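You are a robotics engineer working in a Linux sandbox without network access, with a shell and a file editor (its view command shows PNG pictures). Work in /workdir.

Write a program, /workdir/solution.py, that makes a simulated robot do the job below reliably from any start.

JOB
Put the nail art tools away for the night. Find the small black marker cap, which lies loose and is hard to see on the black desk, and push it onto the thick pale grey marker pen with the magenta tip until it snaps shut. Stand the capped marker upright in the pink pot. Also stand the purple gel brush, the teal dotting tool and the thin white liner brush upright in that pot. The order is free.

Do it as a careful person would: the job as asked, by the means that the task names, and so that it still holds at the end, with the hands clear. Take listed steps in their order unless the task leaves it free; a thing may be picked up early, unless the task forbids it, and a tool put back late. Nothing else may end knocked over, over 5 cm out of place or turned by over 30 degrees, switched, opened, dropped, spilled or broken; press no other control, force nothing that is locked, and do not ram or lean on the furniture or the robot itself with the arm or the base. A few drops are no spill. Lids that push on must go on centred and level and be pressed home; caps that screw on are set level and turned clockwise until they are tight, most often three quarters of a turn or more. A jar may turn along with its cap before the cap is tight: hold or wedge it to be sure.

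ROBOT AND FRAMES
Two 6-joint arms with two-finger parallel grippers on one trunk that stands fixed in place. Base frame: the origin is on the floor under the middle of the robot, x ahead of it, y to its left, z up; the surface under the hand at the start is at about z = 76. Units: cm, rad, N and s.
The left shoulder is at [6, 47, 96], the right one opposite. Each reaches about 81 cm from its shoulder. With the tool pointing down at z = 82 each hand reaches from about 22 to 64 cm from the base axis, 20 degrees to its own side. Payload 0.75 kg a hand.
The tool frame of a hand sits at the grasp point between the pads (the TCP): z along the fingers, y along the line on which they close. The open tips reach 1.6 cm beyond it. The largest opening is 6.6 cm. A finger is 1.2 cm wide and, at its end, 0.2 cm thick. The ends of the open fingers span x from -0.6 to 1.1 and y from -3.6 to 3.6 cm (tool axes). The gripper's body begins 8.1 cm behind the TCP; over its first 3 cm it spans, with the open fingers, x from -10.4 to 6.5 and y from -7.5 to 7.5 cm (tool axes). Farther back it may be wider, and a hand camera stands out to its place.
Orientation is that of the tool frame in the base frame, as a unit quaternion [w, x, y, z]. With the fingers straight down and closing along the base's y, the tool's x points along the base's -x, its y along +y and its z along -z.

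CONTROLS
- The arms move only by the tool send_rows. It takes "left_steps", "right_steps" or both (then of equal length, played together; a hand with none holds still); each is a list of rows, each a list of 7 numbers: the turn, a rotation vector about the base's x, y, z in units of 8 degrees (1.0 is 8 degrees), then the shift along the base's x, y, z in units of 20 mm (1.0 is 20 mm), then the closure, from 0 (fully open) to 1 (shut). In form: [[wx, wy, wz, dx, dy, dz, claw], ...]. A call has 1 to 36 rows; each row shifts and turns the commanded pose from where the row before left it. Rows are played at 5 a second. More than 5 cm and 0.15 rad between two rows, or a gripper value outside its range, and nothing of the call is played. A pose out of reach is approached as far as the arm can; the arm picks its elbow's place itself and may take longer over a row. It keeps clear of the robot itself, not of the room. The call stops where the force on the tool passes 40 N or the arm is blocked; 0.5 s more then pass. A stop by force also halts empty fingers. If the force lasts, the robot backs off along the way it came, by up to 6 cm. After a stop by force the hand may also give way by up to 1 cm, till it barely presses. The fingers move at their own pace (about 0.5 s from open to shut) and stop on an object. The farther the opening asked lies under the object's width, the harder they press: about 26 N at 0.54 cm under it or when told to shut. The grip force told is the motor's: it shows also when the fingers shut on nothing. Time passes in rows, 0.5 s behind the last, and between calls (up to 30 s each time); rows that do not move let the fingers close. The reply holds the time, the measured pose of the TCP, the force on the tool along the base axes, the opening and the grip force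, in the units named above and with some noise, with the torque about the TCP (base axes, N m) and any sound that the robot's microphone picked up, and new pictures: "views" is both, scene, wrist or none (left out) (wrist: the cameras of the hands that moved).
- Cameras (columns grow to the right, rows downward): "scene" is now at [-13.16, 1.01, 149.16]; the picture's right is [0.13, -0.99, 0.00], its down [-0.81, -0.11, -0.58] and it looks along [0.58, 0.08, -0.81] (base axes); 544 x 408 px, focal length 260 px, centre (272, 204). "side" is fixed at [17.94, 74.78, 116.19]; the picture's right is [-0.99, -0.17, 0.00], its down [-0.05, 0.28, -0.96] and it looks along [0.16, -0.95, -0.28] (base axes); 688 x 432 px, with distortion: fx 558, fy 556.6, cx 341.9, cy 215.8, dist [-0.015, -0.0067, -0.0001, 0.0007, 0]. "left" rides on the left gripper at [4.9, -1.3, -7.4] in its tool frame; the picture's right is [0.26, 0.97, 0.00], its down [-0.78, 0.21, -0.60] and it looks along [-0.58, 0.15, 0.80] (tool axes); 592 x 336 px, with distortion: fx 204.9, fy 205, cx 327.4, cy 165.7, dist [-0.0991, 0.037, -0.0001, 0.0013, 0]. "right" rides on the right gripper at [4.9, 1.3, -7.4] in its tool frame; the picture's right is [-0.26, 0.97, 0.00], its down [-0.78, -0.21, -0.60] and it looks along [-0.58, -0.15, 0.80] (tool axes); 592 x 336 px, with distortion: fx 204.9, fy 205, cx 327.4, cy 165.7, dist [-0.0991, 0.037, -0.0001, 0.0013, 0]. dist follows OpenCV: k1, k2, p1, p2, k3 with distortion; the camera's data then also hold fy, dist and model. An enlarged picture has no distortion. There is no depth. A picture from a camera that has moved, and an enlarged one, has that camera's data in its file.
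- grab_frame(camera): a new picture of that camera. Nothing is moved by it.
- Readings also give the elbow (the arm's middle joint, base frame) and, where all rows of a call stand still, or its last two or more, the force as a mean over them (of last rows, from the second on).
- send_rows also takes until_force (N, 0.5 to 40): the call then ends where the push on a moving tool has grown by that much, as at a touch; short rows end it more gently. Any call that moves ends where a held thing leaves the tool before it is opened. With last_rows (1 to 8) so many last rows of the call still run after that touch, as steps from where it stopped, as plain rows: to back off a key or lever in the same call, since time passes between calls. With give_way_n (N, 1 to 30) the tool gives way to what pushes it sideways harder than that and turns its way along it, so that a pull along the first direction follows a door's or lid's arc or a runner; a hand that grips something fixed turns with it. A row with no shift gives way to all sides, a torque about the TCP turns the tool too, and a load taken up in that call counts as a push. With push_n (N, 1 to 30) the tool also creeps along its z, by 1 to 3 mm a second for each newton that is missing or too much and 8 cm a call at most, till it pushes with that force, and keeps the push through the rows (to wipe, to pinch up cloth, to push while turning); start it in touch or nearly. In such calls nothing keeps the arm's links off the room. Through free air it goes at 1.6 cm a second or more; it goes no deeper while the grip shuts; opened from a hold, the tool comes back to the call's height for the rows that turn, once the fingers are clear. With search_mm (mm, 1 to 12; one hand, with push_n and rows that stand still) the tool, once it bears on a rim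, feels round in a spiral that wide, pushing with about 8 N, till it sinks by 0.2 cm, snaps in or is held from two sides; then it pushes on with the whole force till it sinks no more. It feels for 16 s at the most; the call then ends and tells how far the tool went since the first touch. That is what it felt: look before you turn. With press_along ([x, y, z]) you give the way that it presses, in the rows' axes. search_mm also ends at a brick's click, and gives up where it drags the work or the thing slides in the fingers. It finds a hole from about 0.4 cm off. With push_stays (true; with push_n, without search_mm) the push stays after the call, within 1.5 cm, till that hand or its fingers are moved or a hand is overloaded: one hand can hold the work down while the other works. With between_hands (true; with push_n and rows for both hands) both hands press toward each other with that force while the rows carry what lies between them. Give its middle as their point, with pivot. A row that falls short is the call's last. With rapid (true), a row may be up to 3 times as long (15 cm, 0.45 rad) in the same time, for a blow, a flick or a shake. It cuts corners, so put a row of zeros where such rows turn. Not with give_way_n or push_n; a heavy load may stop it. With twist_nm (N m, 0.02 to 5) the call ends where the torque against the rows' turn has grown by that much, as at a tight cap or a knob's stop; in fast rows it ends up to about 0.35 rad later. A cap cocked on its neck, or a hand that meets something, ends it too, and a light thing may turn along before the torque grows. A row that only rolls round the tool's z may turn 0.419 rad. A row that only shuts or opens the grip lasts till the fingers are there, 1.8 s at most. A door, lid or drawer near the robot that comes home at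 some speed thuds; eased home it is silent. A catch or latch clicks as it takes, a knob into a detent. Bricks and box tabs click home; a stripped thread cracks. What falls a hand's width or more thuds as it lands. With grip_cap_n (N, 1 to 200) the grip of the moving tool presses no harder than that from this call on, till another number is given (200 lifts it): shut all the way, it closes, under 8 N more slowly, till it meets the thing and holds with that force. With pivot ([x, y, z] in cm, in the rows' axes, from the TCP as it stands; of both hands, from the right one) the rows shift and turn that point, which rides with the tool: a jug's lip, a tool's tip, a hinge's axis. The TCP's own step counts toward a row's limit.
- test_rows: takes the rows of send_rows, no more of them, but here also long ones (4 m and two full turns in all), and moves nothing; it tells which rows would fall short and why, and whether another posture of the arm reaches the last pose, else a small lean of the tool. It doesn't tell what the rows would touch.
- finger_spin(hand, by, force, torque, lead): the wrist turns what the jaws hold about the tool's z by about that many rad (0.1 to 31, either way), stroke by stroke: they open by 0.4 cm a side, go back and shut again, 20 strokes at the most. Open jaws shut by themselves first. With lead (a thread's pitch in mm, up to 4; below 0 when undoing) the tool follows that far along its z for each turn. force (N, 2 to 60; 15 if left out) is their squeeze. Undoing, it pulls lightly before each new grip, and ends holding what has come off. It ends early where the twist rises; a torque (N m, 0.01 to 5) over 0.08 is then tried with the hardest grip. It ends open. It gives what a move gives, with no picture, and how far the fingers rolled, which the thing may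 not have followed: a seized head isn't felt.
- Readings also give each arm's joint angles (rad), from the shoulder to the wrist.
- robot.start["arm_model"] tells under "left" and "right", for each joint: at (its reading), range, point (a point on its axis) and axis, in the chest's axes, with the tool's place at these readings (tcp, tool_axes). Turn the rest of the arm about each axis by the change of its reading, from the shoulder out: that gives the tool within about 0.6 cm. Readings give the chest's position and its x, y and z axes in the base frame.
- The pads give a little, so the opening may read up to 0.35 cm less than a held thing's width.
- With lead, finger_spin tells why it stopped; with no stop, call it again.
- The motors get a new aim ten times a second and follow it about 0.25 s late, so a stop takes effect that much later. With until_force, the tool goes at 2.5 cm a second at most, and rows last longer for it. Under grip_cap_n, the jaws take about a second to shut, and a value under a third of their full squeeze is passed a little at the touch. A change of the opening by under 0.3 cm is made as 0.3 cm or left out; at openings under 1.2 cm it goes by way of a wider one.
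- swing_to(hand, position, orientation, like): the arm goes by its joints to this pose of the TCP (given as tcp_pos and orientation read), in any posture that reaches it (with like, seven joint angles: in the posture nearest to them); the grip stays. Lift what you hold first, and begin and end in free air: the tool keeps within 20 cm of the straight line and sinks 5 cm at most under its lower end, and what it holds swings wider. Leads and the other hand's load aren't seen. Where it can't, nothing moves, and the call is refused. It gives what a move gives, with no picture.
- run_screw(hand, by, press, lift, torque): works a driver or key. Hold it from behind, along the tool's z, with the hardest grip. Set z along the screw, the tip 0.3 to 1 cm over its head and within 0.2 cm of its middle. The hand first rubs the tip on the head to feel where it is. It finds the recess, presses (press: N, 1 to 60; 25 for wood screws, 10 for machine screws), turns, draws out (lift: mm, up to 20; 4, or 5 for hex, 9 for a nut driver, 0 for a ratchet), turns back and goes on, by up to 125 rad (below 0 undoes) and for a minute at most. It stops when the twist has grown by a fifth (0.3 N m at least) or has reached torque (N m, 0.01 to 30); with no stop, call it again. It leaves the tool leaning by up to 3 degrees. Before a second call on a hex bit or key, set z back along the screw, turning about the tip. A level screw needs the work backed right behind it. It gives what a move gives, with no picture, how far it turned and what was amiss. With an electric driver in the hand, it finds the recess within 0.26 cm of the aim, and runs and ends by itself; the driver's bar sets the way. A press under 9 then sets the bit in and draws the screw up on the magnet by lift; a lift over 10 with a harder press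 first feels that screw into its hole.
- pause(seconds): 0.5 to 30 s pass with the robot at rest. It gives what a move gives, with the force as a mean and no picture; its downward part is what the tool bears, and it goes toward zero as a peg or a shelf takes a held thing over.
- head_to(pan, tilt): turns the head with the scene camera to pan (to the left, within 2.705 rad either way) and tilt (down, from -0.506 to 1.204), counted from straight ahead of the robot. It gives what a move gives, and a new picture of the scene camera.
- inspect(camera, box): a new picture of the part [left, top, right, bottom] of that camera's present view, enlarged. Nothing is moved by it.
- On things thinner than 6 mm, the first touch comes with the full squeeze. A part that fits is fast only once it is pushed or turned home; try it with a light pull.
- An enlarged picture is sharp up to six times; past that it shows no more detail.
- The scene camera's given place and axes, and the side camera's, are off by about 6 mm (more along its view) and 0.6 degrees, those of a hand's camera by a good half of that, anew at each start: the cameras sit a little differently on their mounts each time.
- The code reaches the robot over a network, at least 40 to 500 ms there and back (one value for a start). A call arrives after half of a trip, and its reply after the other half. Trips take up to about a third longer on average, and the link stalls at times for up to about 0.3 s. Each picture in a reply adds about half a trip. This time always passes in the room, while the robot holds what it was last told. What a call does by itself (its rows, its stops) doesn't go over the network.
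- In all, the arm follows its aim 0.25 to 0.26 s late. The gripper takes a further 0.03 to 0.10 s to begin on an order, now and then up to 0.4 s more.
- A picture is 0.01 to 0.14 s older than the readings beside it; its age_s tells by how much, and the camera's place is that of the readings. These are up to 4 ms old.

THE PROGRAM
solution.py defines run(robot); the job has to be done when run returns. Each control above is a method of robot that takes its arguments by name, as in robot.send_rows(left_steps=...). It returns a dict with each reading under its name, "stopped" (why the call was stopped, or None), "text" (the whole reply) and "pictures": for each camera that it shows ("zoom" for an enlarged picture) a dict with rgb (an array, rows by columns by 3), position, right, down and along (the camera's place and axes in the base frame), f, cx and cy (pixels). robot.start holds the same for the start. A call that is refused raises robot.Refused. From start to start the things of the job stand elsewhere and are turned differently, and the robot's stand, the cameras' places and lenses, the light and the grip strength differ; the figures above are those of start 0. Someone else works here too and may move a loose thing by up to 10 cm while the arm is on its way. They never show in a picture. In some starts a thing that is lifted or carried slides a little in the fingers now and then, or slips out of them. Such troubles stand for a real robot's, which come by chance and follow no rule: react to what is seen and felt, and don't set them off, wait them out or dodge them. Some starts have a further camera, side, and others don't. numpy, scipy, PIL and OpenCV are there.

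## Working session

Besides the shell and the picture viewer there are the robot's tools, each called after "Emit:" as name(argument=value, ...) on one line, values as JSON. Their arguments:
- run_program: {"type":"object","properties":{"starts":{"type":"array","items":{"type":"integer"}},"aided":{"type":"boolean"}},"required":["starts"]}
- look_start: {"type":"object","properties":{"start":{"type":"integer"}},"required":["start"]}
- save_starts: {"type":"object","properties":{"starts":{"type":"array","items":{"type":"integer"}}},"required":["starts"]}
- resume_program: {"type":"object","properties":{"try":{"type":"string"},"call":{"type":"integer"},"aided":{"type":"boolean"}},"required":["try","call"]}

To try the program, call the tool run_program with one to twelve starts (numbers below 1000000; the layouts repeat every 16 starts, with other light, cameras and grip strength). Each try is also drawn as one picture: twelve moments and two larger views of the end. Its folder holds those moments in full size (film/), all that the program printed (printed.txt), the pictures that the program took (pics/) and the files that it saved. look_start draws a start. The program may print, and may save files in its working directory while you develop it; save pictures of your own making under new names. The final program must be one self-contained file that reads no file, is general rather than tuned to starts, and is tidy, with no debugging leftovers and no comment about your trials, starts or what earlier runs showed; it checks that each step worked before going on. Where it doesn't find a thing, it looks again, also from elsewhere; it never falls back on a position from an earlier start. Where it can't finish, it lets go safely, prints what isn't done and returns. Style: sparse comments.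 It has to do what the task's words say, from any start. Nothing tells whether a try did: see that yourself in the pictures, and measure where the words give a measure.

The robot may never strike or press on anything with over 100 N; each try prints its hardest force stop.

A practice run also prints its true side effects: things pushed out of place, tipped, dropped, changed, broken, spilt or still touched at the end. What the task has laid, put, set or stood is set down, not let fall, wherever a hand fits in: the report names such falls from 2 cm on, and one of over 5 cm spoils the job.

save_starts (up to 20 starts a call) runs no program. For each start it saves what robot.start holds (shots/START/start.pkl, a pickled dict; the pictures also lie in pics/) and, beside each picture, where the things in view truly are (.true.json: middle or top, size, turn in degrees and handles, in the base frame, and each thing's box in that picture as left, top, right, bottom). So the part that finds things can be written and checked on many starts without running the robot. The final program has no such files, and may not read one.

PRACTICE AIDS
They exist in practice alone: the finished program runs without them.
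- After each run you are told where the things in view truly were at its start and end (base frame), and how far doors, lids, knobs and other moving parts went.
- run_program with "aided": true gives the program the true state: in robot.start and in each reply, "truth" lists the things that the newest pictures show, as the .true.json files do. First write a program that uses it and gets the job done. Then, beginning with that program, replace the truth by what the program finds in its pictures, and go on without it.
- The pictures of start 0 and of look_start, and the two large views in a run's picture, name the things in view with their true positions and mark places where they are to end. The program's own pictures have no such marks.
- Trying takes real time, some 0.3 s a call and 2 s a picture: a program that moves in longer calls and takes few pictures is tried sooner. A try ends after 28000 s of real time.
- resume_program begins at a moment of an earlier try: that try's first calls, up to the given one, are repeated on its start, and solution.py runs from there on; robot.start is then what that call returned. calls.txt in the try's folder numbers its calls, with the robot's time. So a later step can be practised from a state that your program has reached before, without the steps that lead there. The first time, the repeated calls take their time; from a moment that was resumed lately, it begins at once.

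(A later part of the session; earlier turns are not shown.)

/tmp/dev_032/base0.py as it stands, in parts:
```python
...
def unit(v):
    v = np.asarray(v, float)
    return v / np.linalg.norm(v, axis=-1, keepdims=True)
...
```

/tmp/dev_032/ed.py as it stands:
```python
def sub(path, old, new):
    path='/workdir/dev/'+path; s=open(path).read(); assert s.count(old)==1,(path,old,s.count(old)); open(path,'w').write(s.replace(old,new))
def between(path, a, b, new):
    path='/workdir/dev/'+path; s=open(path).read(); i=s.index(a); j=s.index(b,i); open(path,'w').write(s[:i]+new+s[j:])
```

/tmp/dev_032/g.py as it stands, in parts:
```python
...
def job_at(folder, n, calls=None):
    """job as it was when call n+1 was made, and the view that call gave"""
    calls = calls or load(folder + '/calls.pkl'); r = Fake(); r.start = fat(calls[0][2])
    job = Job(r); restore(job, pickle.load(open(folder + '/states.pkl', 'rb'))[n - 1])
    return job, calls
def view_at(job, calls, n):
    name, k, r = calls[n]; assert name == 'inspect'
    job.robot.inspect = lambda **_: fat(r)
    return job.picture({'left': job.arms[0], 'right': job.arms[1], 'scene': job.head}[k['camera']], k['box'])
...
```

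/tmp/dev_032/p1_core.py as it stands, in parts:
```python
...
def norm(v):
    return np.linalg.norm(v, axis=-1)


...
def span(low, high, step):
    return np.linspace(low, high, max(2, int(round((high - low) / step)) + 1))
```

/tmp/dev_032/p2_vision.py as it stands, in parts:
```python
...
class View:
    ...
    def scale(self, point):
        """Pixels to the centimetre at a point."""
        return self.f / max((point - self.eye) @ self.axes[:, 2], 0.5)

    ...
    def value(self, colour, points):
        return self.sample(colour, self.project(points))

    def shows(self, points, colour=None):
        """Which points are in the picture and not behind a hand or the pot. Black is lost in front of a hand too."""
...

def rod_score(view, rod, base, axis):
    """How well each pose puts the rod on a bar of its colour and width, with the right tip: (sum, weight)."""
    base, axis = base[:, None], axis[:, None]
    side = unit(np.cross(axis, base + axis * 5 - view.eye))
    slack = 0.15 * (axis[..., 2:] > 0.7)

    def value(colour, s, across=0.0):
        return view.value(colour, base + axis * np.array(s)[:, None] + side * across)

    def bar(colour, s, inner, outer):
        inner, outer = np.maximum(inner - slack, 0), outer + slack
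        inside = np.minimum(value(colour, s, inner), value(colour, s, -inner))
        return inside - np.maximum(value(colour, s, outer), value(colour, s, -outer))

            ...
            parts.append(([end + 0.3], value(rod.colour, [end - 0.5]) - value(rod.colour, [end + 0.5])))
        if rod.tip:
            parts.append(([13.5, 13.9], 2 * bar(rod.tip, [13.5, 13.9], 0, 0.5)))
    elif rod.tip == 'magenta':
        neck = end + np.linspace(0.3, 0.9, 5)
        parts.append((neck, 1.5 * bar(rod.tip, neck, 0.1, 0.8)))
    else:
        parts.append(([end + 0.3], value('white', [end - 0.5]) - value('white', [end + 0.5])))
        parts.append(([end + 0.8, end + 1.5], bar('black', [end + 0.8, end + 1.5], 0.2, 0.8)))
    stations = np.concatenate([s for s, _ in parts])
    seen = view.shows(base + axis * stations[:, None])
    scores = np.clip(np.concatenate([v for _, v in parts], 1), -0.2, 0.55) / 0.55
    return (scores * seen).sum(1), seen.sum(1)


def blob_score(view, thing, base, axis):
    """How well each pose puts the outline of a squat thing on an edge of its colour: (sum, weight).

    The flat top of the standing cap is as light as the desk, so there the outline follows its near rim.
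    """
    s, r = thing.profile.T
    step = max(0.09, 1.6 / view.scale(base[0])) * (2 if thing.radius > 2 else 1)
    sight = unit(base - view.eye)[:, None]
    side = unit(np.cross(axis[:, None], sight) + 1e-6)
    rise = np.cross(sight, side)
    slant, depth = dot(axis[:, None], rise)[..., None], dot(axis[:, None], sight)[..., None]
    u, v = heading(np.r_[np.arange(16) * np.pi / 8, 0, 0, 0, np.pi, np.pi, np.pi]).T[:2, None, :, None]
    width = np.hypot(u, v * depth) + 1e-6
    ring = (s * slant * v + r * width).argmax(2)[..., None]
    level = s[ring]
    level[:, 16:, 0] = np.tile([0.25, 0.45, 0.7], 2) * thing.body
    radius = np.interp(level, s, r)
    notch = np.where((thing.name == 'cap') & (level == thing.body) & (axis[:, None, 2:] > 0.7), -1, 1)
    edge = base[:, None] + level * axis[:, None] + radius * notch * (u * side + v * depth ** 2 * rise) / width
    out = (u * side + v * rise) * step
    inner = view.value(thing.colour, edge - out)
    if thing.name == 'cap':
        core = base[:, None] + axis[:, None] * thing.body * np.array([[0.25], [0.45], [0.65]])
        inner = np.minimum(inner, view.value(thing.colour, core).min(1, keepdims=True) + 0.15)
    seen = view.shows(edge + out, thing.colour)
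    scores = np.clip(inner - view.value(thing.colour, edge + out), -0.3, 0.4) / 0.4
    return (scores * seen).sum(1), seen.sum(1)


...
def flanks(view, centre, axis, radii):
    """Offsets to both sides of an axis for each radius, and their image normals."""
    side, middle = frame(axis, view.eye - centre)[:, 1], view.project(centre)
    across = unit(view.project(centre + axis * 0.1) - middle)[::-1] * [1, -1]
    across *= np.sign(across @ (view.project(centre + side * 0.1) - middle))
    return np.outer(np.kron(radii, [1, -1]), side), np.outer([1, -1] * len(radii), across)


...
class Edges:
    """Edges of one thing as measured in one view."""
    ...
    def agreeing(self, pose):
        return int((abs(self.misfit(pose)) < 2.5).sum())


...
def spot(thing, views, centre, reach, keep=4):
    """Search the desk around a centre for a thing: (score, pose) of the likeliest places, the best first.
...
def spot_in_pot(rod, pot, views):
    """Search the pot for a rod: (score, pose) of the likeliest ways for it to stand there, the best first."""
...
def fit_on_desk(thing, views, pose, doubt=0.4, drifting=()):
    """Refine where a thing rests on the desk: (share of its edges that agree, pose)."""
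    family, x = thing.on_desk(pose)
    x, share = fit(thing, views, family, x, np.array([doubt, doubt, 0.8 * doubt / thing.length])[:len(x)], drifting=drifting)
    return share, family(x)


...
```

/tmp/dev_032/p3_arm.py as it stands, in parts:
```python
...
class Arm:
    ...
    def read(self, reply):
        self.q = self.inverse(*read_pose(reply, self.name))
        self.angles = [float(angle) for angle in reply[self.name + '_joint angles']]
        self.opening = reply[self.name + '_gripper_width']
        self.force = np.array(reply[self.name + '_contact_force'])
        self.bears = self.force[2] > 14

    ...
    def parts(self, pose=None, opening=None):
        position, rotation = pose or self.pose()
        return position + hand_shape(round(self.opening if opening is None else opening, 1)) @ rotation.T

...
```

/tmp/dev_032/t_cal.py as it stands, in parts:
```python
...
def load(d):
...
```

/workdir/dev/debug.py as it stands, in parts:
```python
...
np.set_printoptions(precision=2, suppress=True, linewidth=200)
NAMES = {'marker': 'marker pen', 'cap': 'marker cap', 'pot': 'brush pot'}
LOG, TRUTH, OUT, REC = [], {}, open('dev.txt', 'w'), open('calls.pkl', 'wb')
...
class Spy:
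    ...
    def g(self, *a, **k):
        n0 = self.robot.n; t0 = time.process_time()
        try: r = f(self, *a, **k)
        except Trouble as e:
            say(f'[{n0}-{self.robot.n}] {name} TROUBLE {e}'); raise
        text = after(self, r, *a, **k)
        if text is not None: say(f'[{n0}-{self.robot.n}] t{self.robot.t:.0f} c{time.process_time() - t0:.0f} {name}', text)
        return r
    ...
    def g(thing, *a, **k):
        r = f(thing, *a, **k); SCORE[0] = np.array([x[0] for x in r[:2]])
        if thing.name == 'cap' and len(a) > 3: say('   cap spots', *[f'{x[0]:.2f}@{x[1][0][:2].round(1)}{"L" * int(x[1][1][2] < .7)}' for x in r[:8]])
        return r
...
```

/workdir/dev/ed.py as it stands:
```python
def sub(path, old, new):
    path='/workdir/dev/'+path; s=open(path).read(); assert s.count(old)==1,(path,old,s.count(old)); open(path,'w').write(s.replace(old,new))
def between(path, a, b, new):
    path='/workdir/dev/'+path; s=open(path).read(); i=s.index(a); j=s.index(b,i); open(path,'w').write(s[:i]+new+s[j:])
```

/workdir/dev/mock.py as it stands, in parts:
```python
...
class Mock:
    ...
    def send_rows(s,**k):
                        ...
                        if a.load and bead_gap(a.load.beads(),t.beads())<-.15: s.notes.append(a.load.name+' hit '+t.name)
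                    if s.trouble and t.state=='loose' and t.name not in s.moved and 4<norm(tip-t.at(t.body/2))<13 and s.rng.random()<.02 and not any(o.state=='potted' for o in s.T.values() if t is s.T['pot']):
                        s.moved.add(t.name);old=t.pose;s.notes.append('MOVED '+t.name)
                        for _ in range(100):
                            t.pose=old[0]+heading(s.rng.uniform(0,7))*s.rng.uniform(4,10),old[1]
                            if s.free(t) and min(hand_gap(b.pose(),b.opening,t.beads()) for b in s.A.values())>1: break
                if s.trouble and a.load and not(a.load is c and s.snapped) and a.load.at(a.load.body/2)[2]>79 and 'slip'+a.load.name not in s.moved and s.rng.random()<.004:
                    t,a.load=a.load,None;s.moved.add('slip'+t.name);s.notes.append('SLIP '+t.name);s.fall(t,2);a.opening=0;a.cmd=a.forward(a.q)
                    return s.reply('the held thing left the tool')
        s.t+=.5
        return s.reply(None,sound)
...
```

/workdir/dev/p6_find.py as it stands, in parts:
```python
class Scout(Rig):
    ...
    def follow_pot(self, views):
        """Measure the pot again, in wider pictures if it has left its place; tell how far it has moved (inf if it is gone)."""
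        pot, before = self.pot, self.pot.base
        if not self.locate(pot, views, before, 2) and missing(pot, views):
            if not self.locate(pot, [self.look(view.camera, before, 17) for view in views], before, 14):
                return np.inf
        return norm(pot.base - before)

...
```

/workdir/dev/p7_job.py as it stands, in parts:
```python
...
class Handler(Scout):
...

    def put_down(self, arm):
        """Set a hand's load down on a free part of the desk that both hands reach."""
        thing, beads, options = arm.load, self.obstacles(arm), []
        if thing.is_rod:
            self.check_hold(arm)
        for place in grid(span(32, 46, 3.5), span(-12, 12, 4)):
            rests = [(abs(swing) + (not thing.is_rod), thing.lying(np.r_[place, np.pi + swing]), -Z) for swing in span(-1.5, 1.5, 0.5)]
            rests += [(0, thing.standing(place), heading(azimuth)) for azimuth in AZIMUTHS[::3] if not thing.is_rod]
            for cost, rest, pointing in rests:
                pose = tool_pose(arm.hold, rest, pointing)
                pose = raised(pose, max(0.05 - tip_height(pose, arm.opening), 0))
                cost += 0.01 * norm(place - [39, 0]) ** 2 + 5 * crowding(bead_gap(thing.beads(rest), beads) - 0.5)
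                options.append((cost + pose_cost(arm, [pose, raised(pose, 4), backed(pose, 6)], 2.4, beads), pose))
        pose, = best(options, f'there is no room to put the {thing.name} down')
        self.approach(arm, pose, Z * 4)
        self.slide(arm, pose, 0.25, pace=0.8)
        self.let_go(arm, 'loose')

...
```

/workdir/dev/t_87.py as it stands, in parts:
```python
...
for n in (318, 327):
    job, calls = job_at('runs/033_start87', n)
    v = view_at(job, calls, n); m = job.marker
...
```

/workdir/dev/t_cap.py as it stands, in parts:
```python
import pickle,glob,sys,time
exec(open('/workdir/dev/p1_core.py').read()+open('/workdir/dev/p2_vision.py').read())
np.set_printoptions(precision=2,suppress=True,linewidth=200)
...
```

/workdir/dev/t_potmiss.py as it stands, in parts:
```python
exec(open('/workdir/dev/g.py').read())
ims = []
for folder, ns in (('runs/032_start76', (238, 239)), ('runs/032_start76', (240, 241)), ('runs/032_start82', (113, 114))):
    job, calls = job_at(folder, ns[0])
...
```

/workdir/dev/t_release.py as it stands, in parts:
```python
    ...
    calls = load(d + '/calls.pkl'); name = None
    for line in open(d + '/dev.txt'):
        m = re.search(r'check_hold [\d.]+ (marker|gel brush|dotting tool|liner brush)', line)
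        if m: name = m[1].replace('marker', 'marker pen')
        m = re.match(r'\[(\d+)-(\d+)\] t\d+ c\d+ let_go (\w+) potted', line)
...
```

View /workdir/v/m.png

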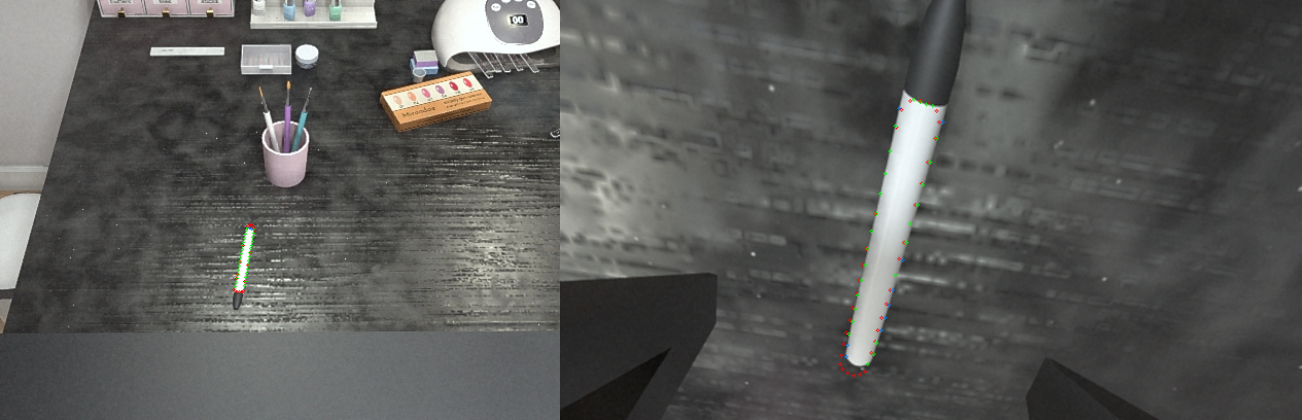

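```bash
cd /workdir && cat > dev/t_dir.py <<'EOF'
exec(open('/workdir/dev/g.py').read())
import glob, inspect, os
src = open('/workdir/dev/p2_vision.py').read()
body = src[src.index('def rod_score'):src.index('def blob_score')]
old = "parts.append(([end + 0.8, end + 1.5], bar('black', [end + 0.8, end + 1.5], 0.2, 0.8)))"
variants = {'old': old,
 'ends': "beyond = np.array([0.5, 0.9, 1.3]); parts.append((end + beyond, value('black', end + beyond) - value('black', -beyond)))",
 'mean': "cap = end + np.array([0.4, 0.8, 1.2]); parts.append((cap, value('black', cap) - (value('black', cap, 1.0) + value('black', cap, -1.0)) / 2))",
 'min': "cap = end + np.array([0.4, 0.8, 1.2]); parts.append((cap, value('black', cap) - np.minimum(value('black', cap, 0.9), value('black', cap, -0.9))))",
 'both': "b = np.array([0.5, 0.9, 1.3]); cap = end + b; parts.append((cap, value('black', cap) - (value('black', cap, 1.0) + value('black', cap, -1.0) + 2 * value('black', -b - 0.3)) / 4))"}
out = {k: [] for k in variants}
for folder in sorted(glob.glob('runs/0[23]*_start*')):
    if not os.path.exists(folder + '/states.pkl') or not os.path.exists(folder + '/dev.txt'): continue
    text = open(folder + '/dev.txt').read()
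    if 'let_go' not in text or not ('put_down' in text or 'left the tool' in text or 'slipped' in text): continue
    calls = load(folder + '/calls.pkl'); states = pickle.load(open(folder + '/states.pkl', 'rb')); count = 0
    for n, (name, k, r) in enumerate(calls):
        truth = {t['name']: t for t in r.get('truth', [])}
        if name != 'inspect' or 'marker pen' not in truth or 'marker cap' not in truth or n - 1 not in states: continue
        a, b = np.array(truth['marker pen']['centre']), np.array(truth['marker cap']['centre'])
        if a[2] > 77 or abs(norm(a - b) - 5.3) > 0.3 or count >= 7: continue
        try: job, _ = job_at(folder, n, calls); v = view_at(job, calls, n)
        except Exception as e: continue
        m = job.marker; m.tip, m.length = 'black', 12.3
        if not v.shows(np.array([a - (b - a), a, b])).all(): continue
        count += 1
        for key, new in variants.items():
            exec(body.replace(old, new))
            found = spot(m, [v], a[:2], 2.5)
            right = max([s for s, p in found if p[1] @ (b - a) > 0] + [0]); wrong = max([s for s, p in found if p[1] @ (b - a) < 0] + [0])
            out[key].append((right, right - wrong))
        print(folder[5:], n, k['camera'], *(f'{key} {out[key][-1][0]:.2f} {out[key][-1][1]:+.2f}' for key in variants))
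for key, v in out.items(): print(key, np.min(v, 0), np.mean(v, 0))
EOF
timeout 550 python3 dev/t_dir.py | tail -32
```

```text
021_start29 141 scene old 0.85 +0.10 ends 0.83 +0.11 mean 0.80 +0.13 min 0.84 +0.10 both 0.82 +0.15
021_start29 148 right old 0.79 -0.01 ends 0.91 +0.17 mean 0.70 -0.05 min 0.76 -0.02 both 0.77 +0.04
032_start82 127 scene old 0.82 +0.06 ends 0.90 +0.16 mean 0.79 +0.05 min 0.82 -0.02 both 0.85 +0.15
032_start82 134 right old 0.77 +0.04 ends 0.93 +0.18 mean 0.73 +0.06 min 0.78 +0.07 both 0.92 +0.19
033_start86 700 scene old 0.82 +0.06 ends 0.75 -0.18 mean 0.90 +0.16 min 0.93 +0.03 both 0.76 -0.08
033_start86 707 left old 0.91 +0.15 ends 0.73 -0.20 mean 0.93 +0.09 min 0.93 +0.00 both 0.89 -0.01
033_start86 722 right old 0.73 -0.02 ends 0.76 -0.13 mean 0.72 -0.04 min 0.81 -0.04 both 0.71 -0.10
033_start86 724 right old 0.74 +0.00 ends 0.79 -0.07 mean 0.72 -0.10 min 0.75 -0.08 both 0.75 -0.06
033_start86 729 left old 0.62 -0.08 ends 0.61 -0.23 mean 0.56 -0.26 min 0.60 -0.24 both 0.59 -0.25
033_start86 759 scene old 0.77 +0.01 ends 0.75 -0.18 mean 0.90 +0.17 min 0.93 +0.02 both 0.76 -0.09
033_start86 769 left old 0.73 +0.00 ends 0.72 -0.21 mean 0.66 -0.21 min 0.68 -0.25 both 0.72 -0.16
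033_start87 318 scene old 0.93 +0.13 ends 0.90 +0.12 mean 0.93 +0.13 min 0.93 +0.10 both 0.93 +0.21
033_start87 327 left old 0.79 -0.07 ends 0.73 -0.21 mean 0.89 -0.02 min 0.93 +0.01 both 0.79 -0.15
033_start87 329 scene old 0.93 +0.11 ends 0.90 +0.09 mean 0.93 +0.13 min 0.93 +0.11 both 0.93 +0.18
033_start87 338 left old 0.78 -0.08 ends 0.72 -0.21 mean 0.90 -0.02 min 0.93 +0.02 both 0.78 -0.15
033_start87 340 scene old 0.93 +0.12 ends 0.89 +0.11 mean 0.93 +0.13 min 0.93 +0.09 both 0.93 +0.23
033_start87 349 left old 0.73 -0.13 ends 0.71 -0.22 mean 0.89 -0.02 min 0.93 +0.01 both 0.77 -0.15
033_start87 351 scene old 0.93 +0.12 ends 0.87 +0.07 mean 0.93 +0.11 min 0.93 +0.08 both 0.93 +0.17
old [ 0.62 -0.13] [0.81 0.03]
ends [ 0.61 -0.23] [ 0.8  -0.04]
mean [ 0.56 -0.26] [0.82 0.03]
min [ 0.6  -0.25] [ 0.85 -0.  ]
both [ 0.59 -0.25] [0.81 0.01]
```

```bash
cd /workdir && sed -n '/^def outline/,/^def fit(/p' dev/p2_vision.py
```

```text
def outline(view, thing, pose, count=44):
    """Points on the silhouette as (distance along the axis, offset from it), and their image normals."""
    base, axis = pose
    spokes = heading(np.arange(32) * np.pi / 16) @ frame(axis, view.eye - base + 1e-4).T
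    s = np.repeat(thing.profile[:, 0], 32)
    offsets = np.concatenate([spokes * r for r in thing.profile[:, 1]])
    pixels = view.project(base + np.outer(s, axis) + offsets)
    hull = cv2.convexHull(pixels.astype(np.float32), returnPoints=False)[:, 0]
    after = np.roll(hull, -1)
    sides = pixels[after] - pixels[hull]
    weights = norm(sides) + 0.25 * norm(sides).mean()
    run = (np.arange(count) + 0.5) / count * weights.sum()
    k = np.searchsorted(np.cumsum(weights), run)
    t = 1 - (np.cumsum(weights)[k] - run) / weights[k]
    s = s[hull[k]] * (1 - t) + s[after[k]] * t
    offsets = offsets[hull[k]] * (1 - t[:, None]) + offsets[after[k]] * t[:, None]
    normals = unit(sides[k, ::-1] * [1, -1])
    return s, offsets, normals * np.sign(dot(normals, pixels[hull[k]] - pixels[hull].mean(0)))[:, None]


def find_edges(view, colour, pixels, normals, reach):
    """Where the signal falls most along each normal, and which of these edges are clear."""
    steps = np.arange(-np.ceil(reach) - 3, np.ceil(reach) + 3.1, 0.5)
    lines = pixels[:, None] + steps[:, None] * normals[:, None]
    along = normals[:, None, ::-1] * [1, -1]
    profile = np.mean([view.sample(colour, lines + along * d) for d in (-1.5, 0, 1.5)], 0)
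    fall = -ndimage.gaussian_filter1d(profile, 2, axis=1, order=1, mode='nearest') * 7
    k = (fall * (1 - 0.4 * (steps / steps[-1]) ** 2))[:, 4:-4].argmax(1) + 4
    rows = np.arange(len(k))
    before, peak, after = fall[rows, k - 1], fall[rows, k], fall[rows, k + 1]
    shift = steps[k] + 0.5 * np.clip((after - before) / np.maximum(4 * peak - 2 * before - 2 * after, 1e-6), -1, 1)
    return pixels + shift[:, None] * normals, (peak > 0.12) & (k > 4) & (k < len(steps) - 5)


def near_arc(view, centre, axis, radius, angles):
    """Offsets along the near side of a circle around an axis, and their image normals, which point along the axis."""
    facing, side, _ = frame(axis, view.eye - centre).T
    offsets = (np.outer(np.cos(angles), facing) + np.outer(np.sin(angles), side)) * radius
    normals = unit(np.gradient(view.project(centre + offsets), axis=0)[:, ::-1] * [1, -1])
    return offsets, normals * np.sign(normals @ (view.project(centre + axis * 0.1) - view.project(centre)))[:, None]


def flanks(view, centre, axis, radii):
    """Offsets to both sides of an axis for each radius, and their image normals."""
    side, middle = frame(axis, view.eye - centre)[:, 1], view.project(centre)
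    across = unit(view.project(centre + axis * 0.1) - middle)[::-1] * [1, -1]
    across *= np.sign(across @ (view.project(centre + side * 0.1) - middle))
    return np.outer(np.kron(radii, [1, -1]), side), np.outer([1, -1] * len(radii), across)


def body_lines(view, thing, pose):
    """Where a thing has edges, as groups of (colour, distances along its axis, offsets from it, outward normals)."""
    base, axis = pose
    s, offsets, normals = outline(view, thing, pose)
    top = s > thing.body - 1e-3
    if thing.name == 'pot':
        return [(colour, s[part], offsets[part], normals[part]) for colour, part in (('pink', ~top), ('rim', top)) if part.any()]
    if thing.name == 'cap':
        if axis[2] > 0.7 and view.eye[2] > base[2] + thing.body:
            offsets[top] *= -1
        return [(thing.colour, s, offsets, normals)]
    keep, seam, fan = s < thing.body - 0.15, base + axis * thing.body, span(-0.45, 0.45, 0.3)
    lines = [(thing.colour, s[keep], offsets[keep], normals[keep])]
    if thing.tip == 'magenta':
        offsets, normals = near_arc(view, seam, axis, thing.radius if (view.eye - seam) @ axis < 0 else NECK, fan)
        lines += [('magenta', np.full(4, thing.body), offsets, -normals),
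                  ('magenta', thing.body + np.repeat([0.35, 0.6, 1.5], 2), *flanks(view, seam, axis, [NECK, NECK, 0.09]))]
    elif thing.colour != 'white' or thing.tip == 'black':
        lines += [(thing.colour, np.full(4, thing.body), *near_arc(view, seam, axis, thing.radius, fan))]
    else:
        root = base + axis * HAIR_ROOT
        offsets, normals = near_arc(view, root, axis, HAIR, fan)
        lines += [('tan', np.full(4, HAIR_ROOT), offsets, -normals), ('tan', np.full(4, thing.length), offsets / 2, normals),
                  ('tan', HAIR_ROOT + np.repeat([0.3, 0.6, 0.9], 2), *flanks(view, root, axis, [HAIR] * 3))]
    return lines


def neck_lines(view, marker, pose):
    """The foot and the flanks of the marker's neck."""
    seam, heights = pose[0] + pose[1] * marker.body, span(0.1, 0.6, 0.1)
    offsets, normals = near_arc(view, seam, pose[1], NECK, span(-1.4, 1.4, 0.1))
    return [('magenta', np.full(len(offsets), marker.body), offsets, -normals),
            ('magenta', marker.body + np.repeat(heights, 2), *flanks(view, seam, pose[1], np.full(len(heights), NECK)))]


def rim_lines(seat, view, cap, pose):
    """The rim of the cap's mouth where it hides the neck of the marker."""
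    offsets, normals = near_arc(view, *pose, CAP_MOUTH, span(-1.2, 1.2, 0.1))
    aside = abs((pose[0] + offsets - seat) @ frame(pose[1], view.eye - pose[0])[:, 1])
    keep = aside <= max(0.33, aside.min())
    return [('magenta', np.zeros(keep.sum()), offsets[keep], normals[keep])]


class Edges:
    """Edges of one thing as measured in one view."""

    def __init__(self, view, thing, pose, reach, lines=body_lines):
        self.view, self.thing = view, thing
        base, axis = pose
        parts = []
        for colour, s, offsets, normals in lines(view, thing, pose):
            points = base + np.outer(s, axis) + offsets
            scale = view.scale(base + axis * (thing.body / 2 if lines is body_lines else s[0]))
            found, clear = find_edges(view, colour, view.project(points), normals, max(reach * scale, 1.5))
            shown = view.shows(points, colour) & view.shows(points + normals @ view.axes[:, :2].T * 3 / scale, colour)
            parts.append((s, offsets, normals, found, clear & shown, shown))
        s, offsets, normals, found, clear, shown = (np.concatenate(p) for p in zip(*parts))
        self.s, self.offsets, self.normals, self.pixels = s[clear], offsets[clear], normals[clear], found[clear]
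        self.noise, self.expected = (0.5 + 0.015 * scale) * (1 if lines is body_lines else 0.55), shown.sum()

    def misfit(self, pose):
        points = pose[0] + np.outer(self.s, pose[1]) + self.offsets
        return dot(self.view.project(points) - self.pixels, self.normals) / self.noise

    def agreeing(self, pose):
        return int((abs(self.misfit(pose)) < 2.5).sum())


def soften(misfit):
    """Residuals whose squares make a cost that all but ignores outliers."""
    return np.sign(misfit) * 1.5 * np.sqrt(np.log1p((misfit / 1.5) ** 2))


def fit(thing, views, family, start, spread, reaches=(0.25, 0.12, 0.07), drifting=()):
```

```bash
cd /workdir && cat > dev/t_dir.py <<'EOF'
exec(open('/workdir/dev/g.py').read())
import glob, os
def cues(job, v, pose):
    m, cap = job.marker, job.cap
    share, pose = fit_on_desk(m, [v], pose)
    seat = pose[0] + pose[1] * m.body, pose[1]
    def lines(view, thing, pose):
        s = span(0.2, 1.8, 0.2)
        return [('black', np.repeat(s, 2), *flanks(view, pose[0] + pose[1], pose[1], np.interp(s, *cap.profile.T)))]
    e = Edges(v, cap, seat, 0.15, lines); e.noise /= 0.55
    s = span(0.3, 1.7, 0.2); r = np.interp(s, *cap.profile.T)[:, None]; side = unit(np.cross(pose[1], seat[0] - v.eye)); core = seat[0] + np.outer(s, pose[1])
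    step = [np.median(v.value('black', core + k * side * (r - 0.14)) - v.value('black', core + k * side * (r + 0.14))) for k in (-1, 1)]
    return np.array([share, e.agreeing(seat) / (e.expected + 3), np.sum(np.abs(step)), np.sum(step)])
out = []
for folder in ['runs/021_start29', 'runs/032_start82', 'runs/033_start86', 'runs/033_start87']:
    calls = load(folder + '/calls.pkl'); states = pickle.load(open(folder + '/states.pkl', 'rb')); count = 0
    for n, (name, k, r) in enumerate(calls):
        truth = {t['name']: t for t in r.get('truth', [])}
        if name != 'inspect' or 'marker pen' not in truth or 'marker cap' not in truth or n - 1 not in states: continue
        a, b = np.array(truth['marker pen']['centre']), np.array(truth['marker cap']['centre'])
        if a[2] > 77 or abs(norm(a - b) - 5.3) > 0.3 or count >= 7: continue
        job, _ = job_at(folder, n, calls); v = view_at(job, calls, n)
        m = job.marker; m.tip, m.length = 'black', 12.3
        if not v.shows(np.array([a - (b - a), a, b])).all(): continue
        count += 1
        pose = spot(m, [v], a[:2], 2.5)[0][1]
        flipped = pose[0] + pose[1] * m.body, -pose[1]
        if pose[1] @ (b - a) < 0: pose, flipped = flipped, pose
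        print(folder[5:], n, k['camera'], round(v.scale(a)), cues(job, v, pose), cues(job, v, flipped))
EOF
timeout 550 python3 dev/t_dir.py | tail -22
```

```text
021_start29 141 scene 7 [0.93 0.86 1.11 1.11] [ 0.82  0.    0.33 -0.33]
021_start29 148 right 30 [ 0.63  0.19  0.79 -0.14] [0.66 0.   0.11 0.11]
032_start82 127 scene 7 [0.93 0.67 0.48 0.48] [ 0.8   0.    0.25 -0.25]
032_start82 134 right 28 [ 0.66  0.14  2.5  -2.5 ] [ 0.7   0.    0.14 -0.14]
033_start86 700 scene 7 [0.93 0.76 1.01 1.01] [0.84 0.05 0.07 0.07]
033_start86 707 left 14 [0.93 0.81 3.2  3.2 ] [ 0.82  0.05  0.14 -0.05]
033_start86 722 right 9 [ 0.93  0.14  0.4  -0.3 ] [0.79 0.25 0.17 0.03]
033_start86 724 right 9 [0.93 0.14 0.1  0.02] [ 0.82  0.    0.36 -0.36]
033_start86 729 left 10 [0.71 0.19 0.75 0.75] [0.8  0.33 0.35 0.35]
033_start86 759 scene 7 [0.93 0.76 0.99 0.99] [ 0.8   0.    0.26 -0.05]
033_start86 769 left 13 [ 0.58  0.    2.   -2.  ] [0.76 0.19 0.43 0.26]
033_start87 318 scene 7 [0.93 0.86 2.6  2.6 ] [0.84 0.05 0.05 0.05]
033_start87 327 left 24 [0.93 0.67 1.56 1.35] [0.76 0.14 0.18 0.18]
033_start87 329 scene 7 [0.93 0.86 2.53 2.53] [0.84 0.29 0.06 0.06]
033_start87 338 left 24 [0.93 0.6  1.43 1.41] [0.76 0.05 0.18 0.18]
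033_start87 340 scene 7 [0.93 0.86 2.64 2.64] [0.84 0.05 0.03 0.03]
033_start87 349 left 25 [0.93 0.47 1.56 0.89] [0.78 0.1  0.18 0.18]
033_start87 351 scene 7 [0.93 0.86 2.56 2.56] [0.84 0.05 0.07 0.07]
```

```bash
cd /workdir && python3 - <<'EOF'
import sys
sys.path.insert(0,'dev')
from ed import *
sub('p2_vision.py', '''        parts.append(([end + 0.8, end + 1.5], bar('black', [end + 0.8, end + 1.5], 0.2, 0.8)))
''', '''        cap = end + np.array([0.3, 0.6, 0.9, 1.2])
        steps = [np.median(value('black', cap, 0.38 * k) - value('black', cap, 0.8 * k), 1, keepdims=True) for k in (-1, 1)]
        parts.append((cap[1:], (0.7 * np.abs(steps).sum(0) - 0.1).repeat(3, 1)))
''')
EOF
cat > dev/t_dir.py <<'EOF'
exec(open('/workdir/dev/g.py').read())
for folder in ['runs/021_start29', 'runs/032_start82', 'runs/033_start86', 'runs/033_start87']:
    calls = load(folder + '/calls.pkl'); states = pickle.load(open(folder + '/states.pkl', 'rb')); count = 0
    for n, (name, k, r) in enumerate(calls):
        truth = {t['name']: t for t in r.get('truth', [])}
        if name != 'inspect' or 'marker pen' not in truth or 'marker cap' not in truth or n - 1 not in states: continue
        a, b = np.array(truth['marker pen']['centre']), np.array(truth['marker cap']['centre'])
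        if a[2] > 77 or abs(norm(a - b) - 5.3) > 0.3 or count >= 7: continue
        job, _ = job_at(folder, n, calls); v = view_at(job, calls, n)
        m = job.marker; m.tip, m.length = 'black', 12.3
        if not v.shows(np.array([a - (b - a), a, b])).all(): continue
        count += 1
        found = spot(m, [v], a[:2], 2.5)
        right = max([s for s, p in found if p[1] @ (b - a) > 0] + [0]); wrong = max([s for s, p in found if p[1] @ (b - a) < 0] + [0])
        print(n, k['camera'], f'{right:.2f} {right - wrong:+.2f};', end=' ')
print()
import glob
for folder in sorted(glob.glob('runs/03[12]_start*'))[::2]:
    text = open(folder + '/dev.txt').read().split('\n')
    ns = [int(l.split('-')[0][1:]) for l in text if 'locate_in_pot' in l and ' marker' in l]
    old = [l.split('[')[2].split()[0] for l in text if 'locate_in_pot' in l and ' marker' in l]
    calls = load(folder + '/calls.pkl'); res = []
    for n, o in list(zip(ns, old))[::3]:
        if any(calls[k][0] != 'inspect' for k in (n - 2, n - 1, n)): continue
        job, _ = job_at(folder, n, calls); views = [view_at(job, calls, k) for k in (n - 2, n - 1, n)]
        job.follow_pot(views)
        res.append(f'{o}>{spot_in_pot(job.marker, job.pot, views)[0][0]:.2f}')
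    print(folder[-2:], *res, end=' | ')
EOF
timeout 550 python3 dev/t_dir.py
```

```text
141 scene 0.93 +0.07; 148 right 0.93 +0.05; 127 scene 0.86 +0.01; 134 right 0.93 +0.02; 700 scene 0.93 +0.05; 707 left 0.93 +0.05; 722 right 0.93 +0.01; 724 right 0.93 +0.01; 729 left 0.83 +0.04; 759 scene 0.93 +0.06; 769 left 0.93 +0.03; 318 scene 0.93 +0.11; 327 left 0.93 +0.09; 329 scene 0.93 +0.10; 338 left 0.93 +0.09; 340 scene 0.93 +0.10; 349 left 0.93 +0.08; 351 scene 0.93 +0.12; 
61 0.51>0.63 0.47>0.67 0.54>0.68 | 63 0.47>0.73 0.66>0.79 0.69>0.78 | 65 0.53>0.66 0.56>0.70 0.64>0.74 | 67 0.41>0.65 0.49>0.71 0.46>0.67 | 69 0.39>0.64 0.58>0.60 0.59>0.64 | 71 0.47>0.59 0.58>0.71 0.55>0.62 | 07 0.5>0.71 0.55>0.74 0.53>0.72 | 74 0.57>0.69 0.73>0.80 0.65>0.65 | 76 0.43>0.72 0.58>0.79 0.51>0.65 | 78 0.51>0.70 0.66>0.77 0.5>0.66 | 80 0.45>0.60 0.55>0.70 0.42>0.59 | 82 0.56>0.69 0.55>0.77 0.43>0.72 | 
```

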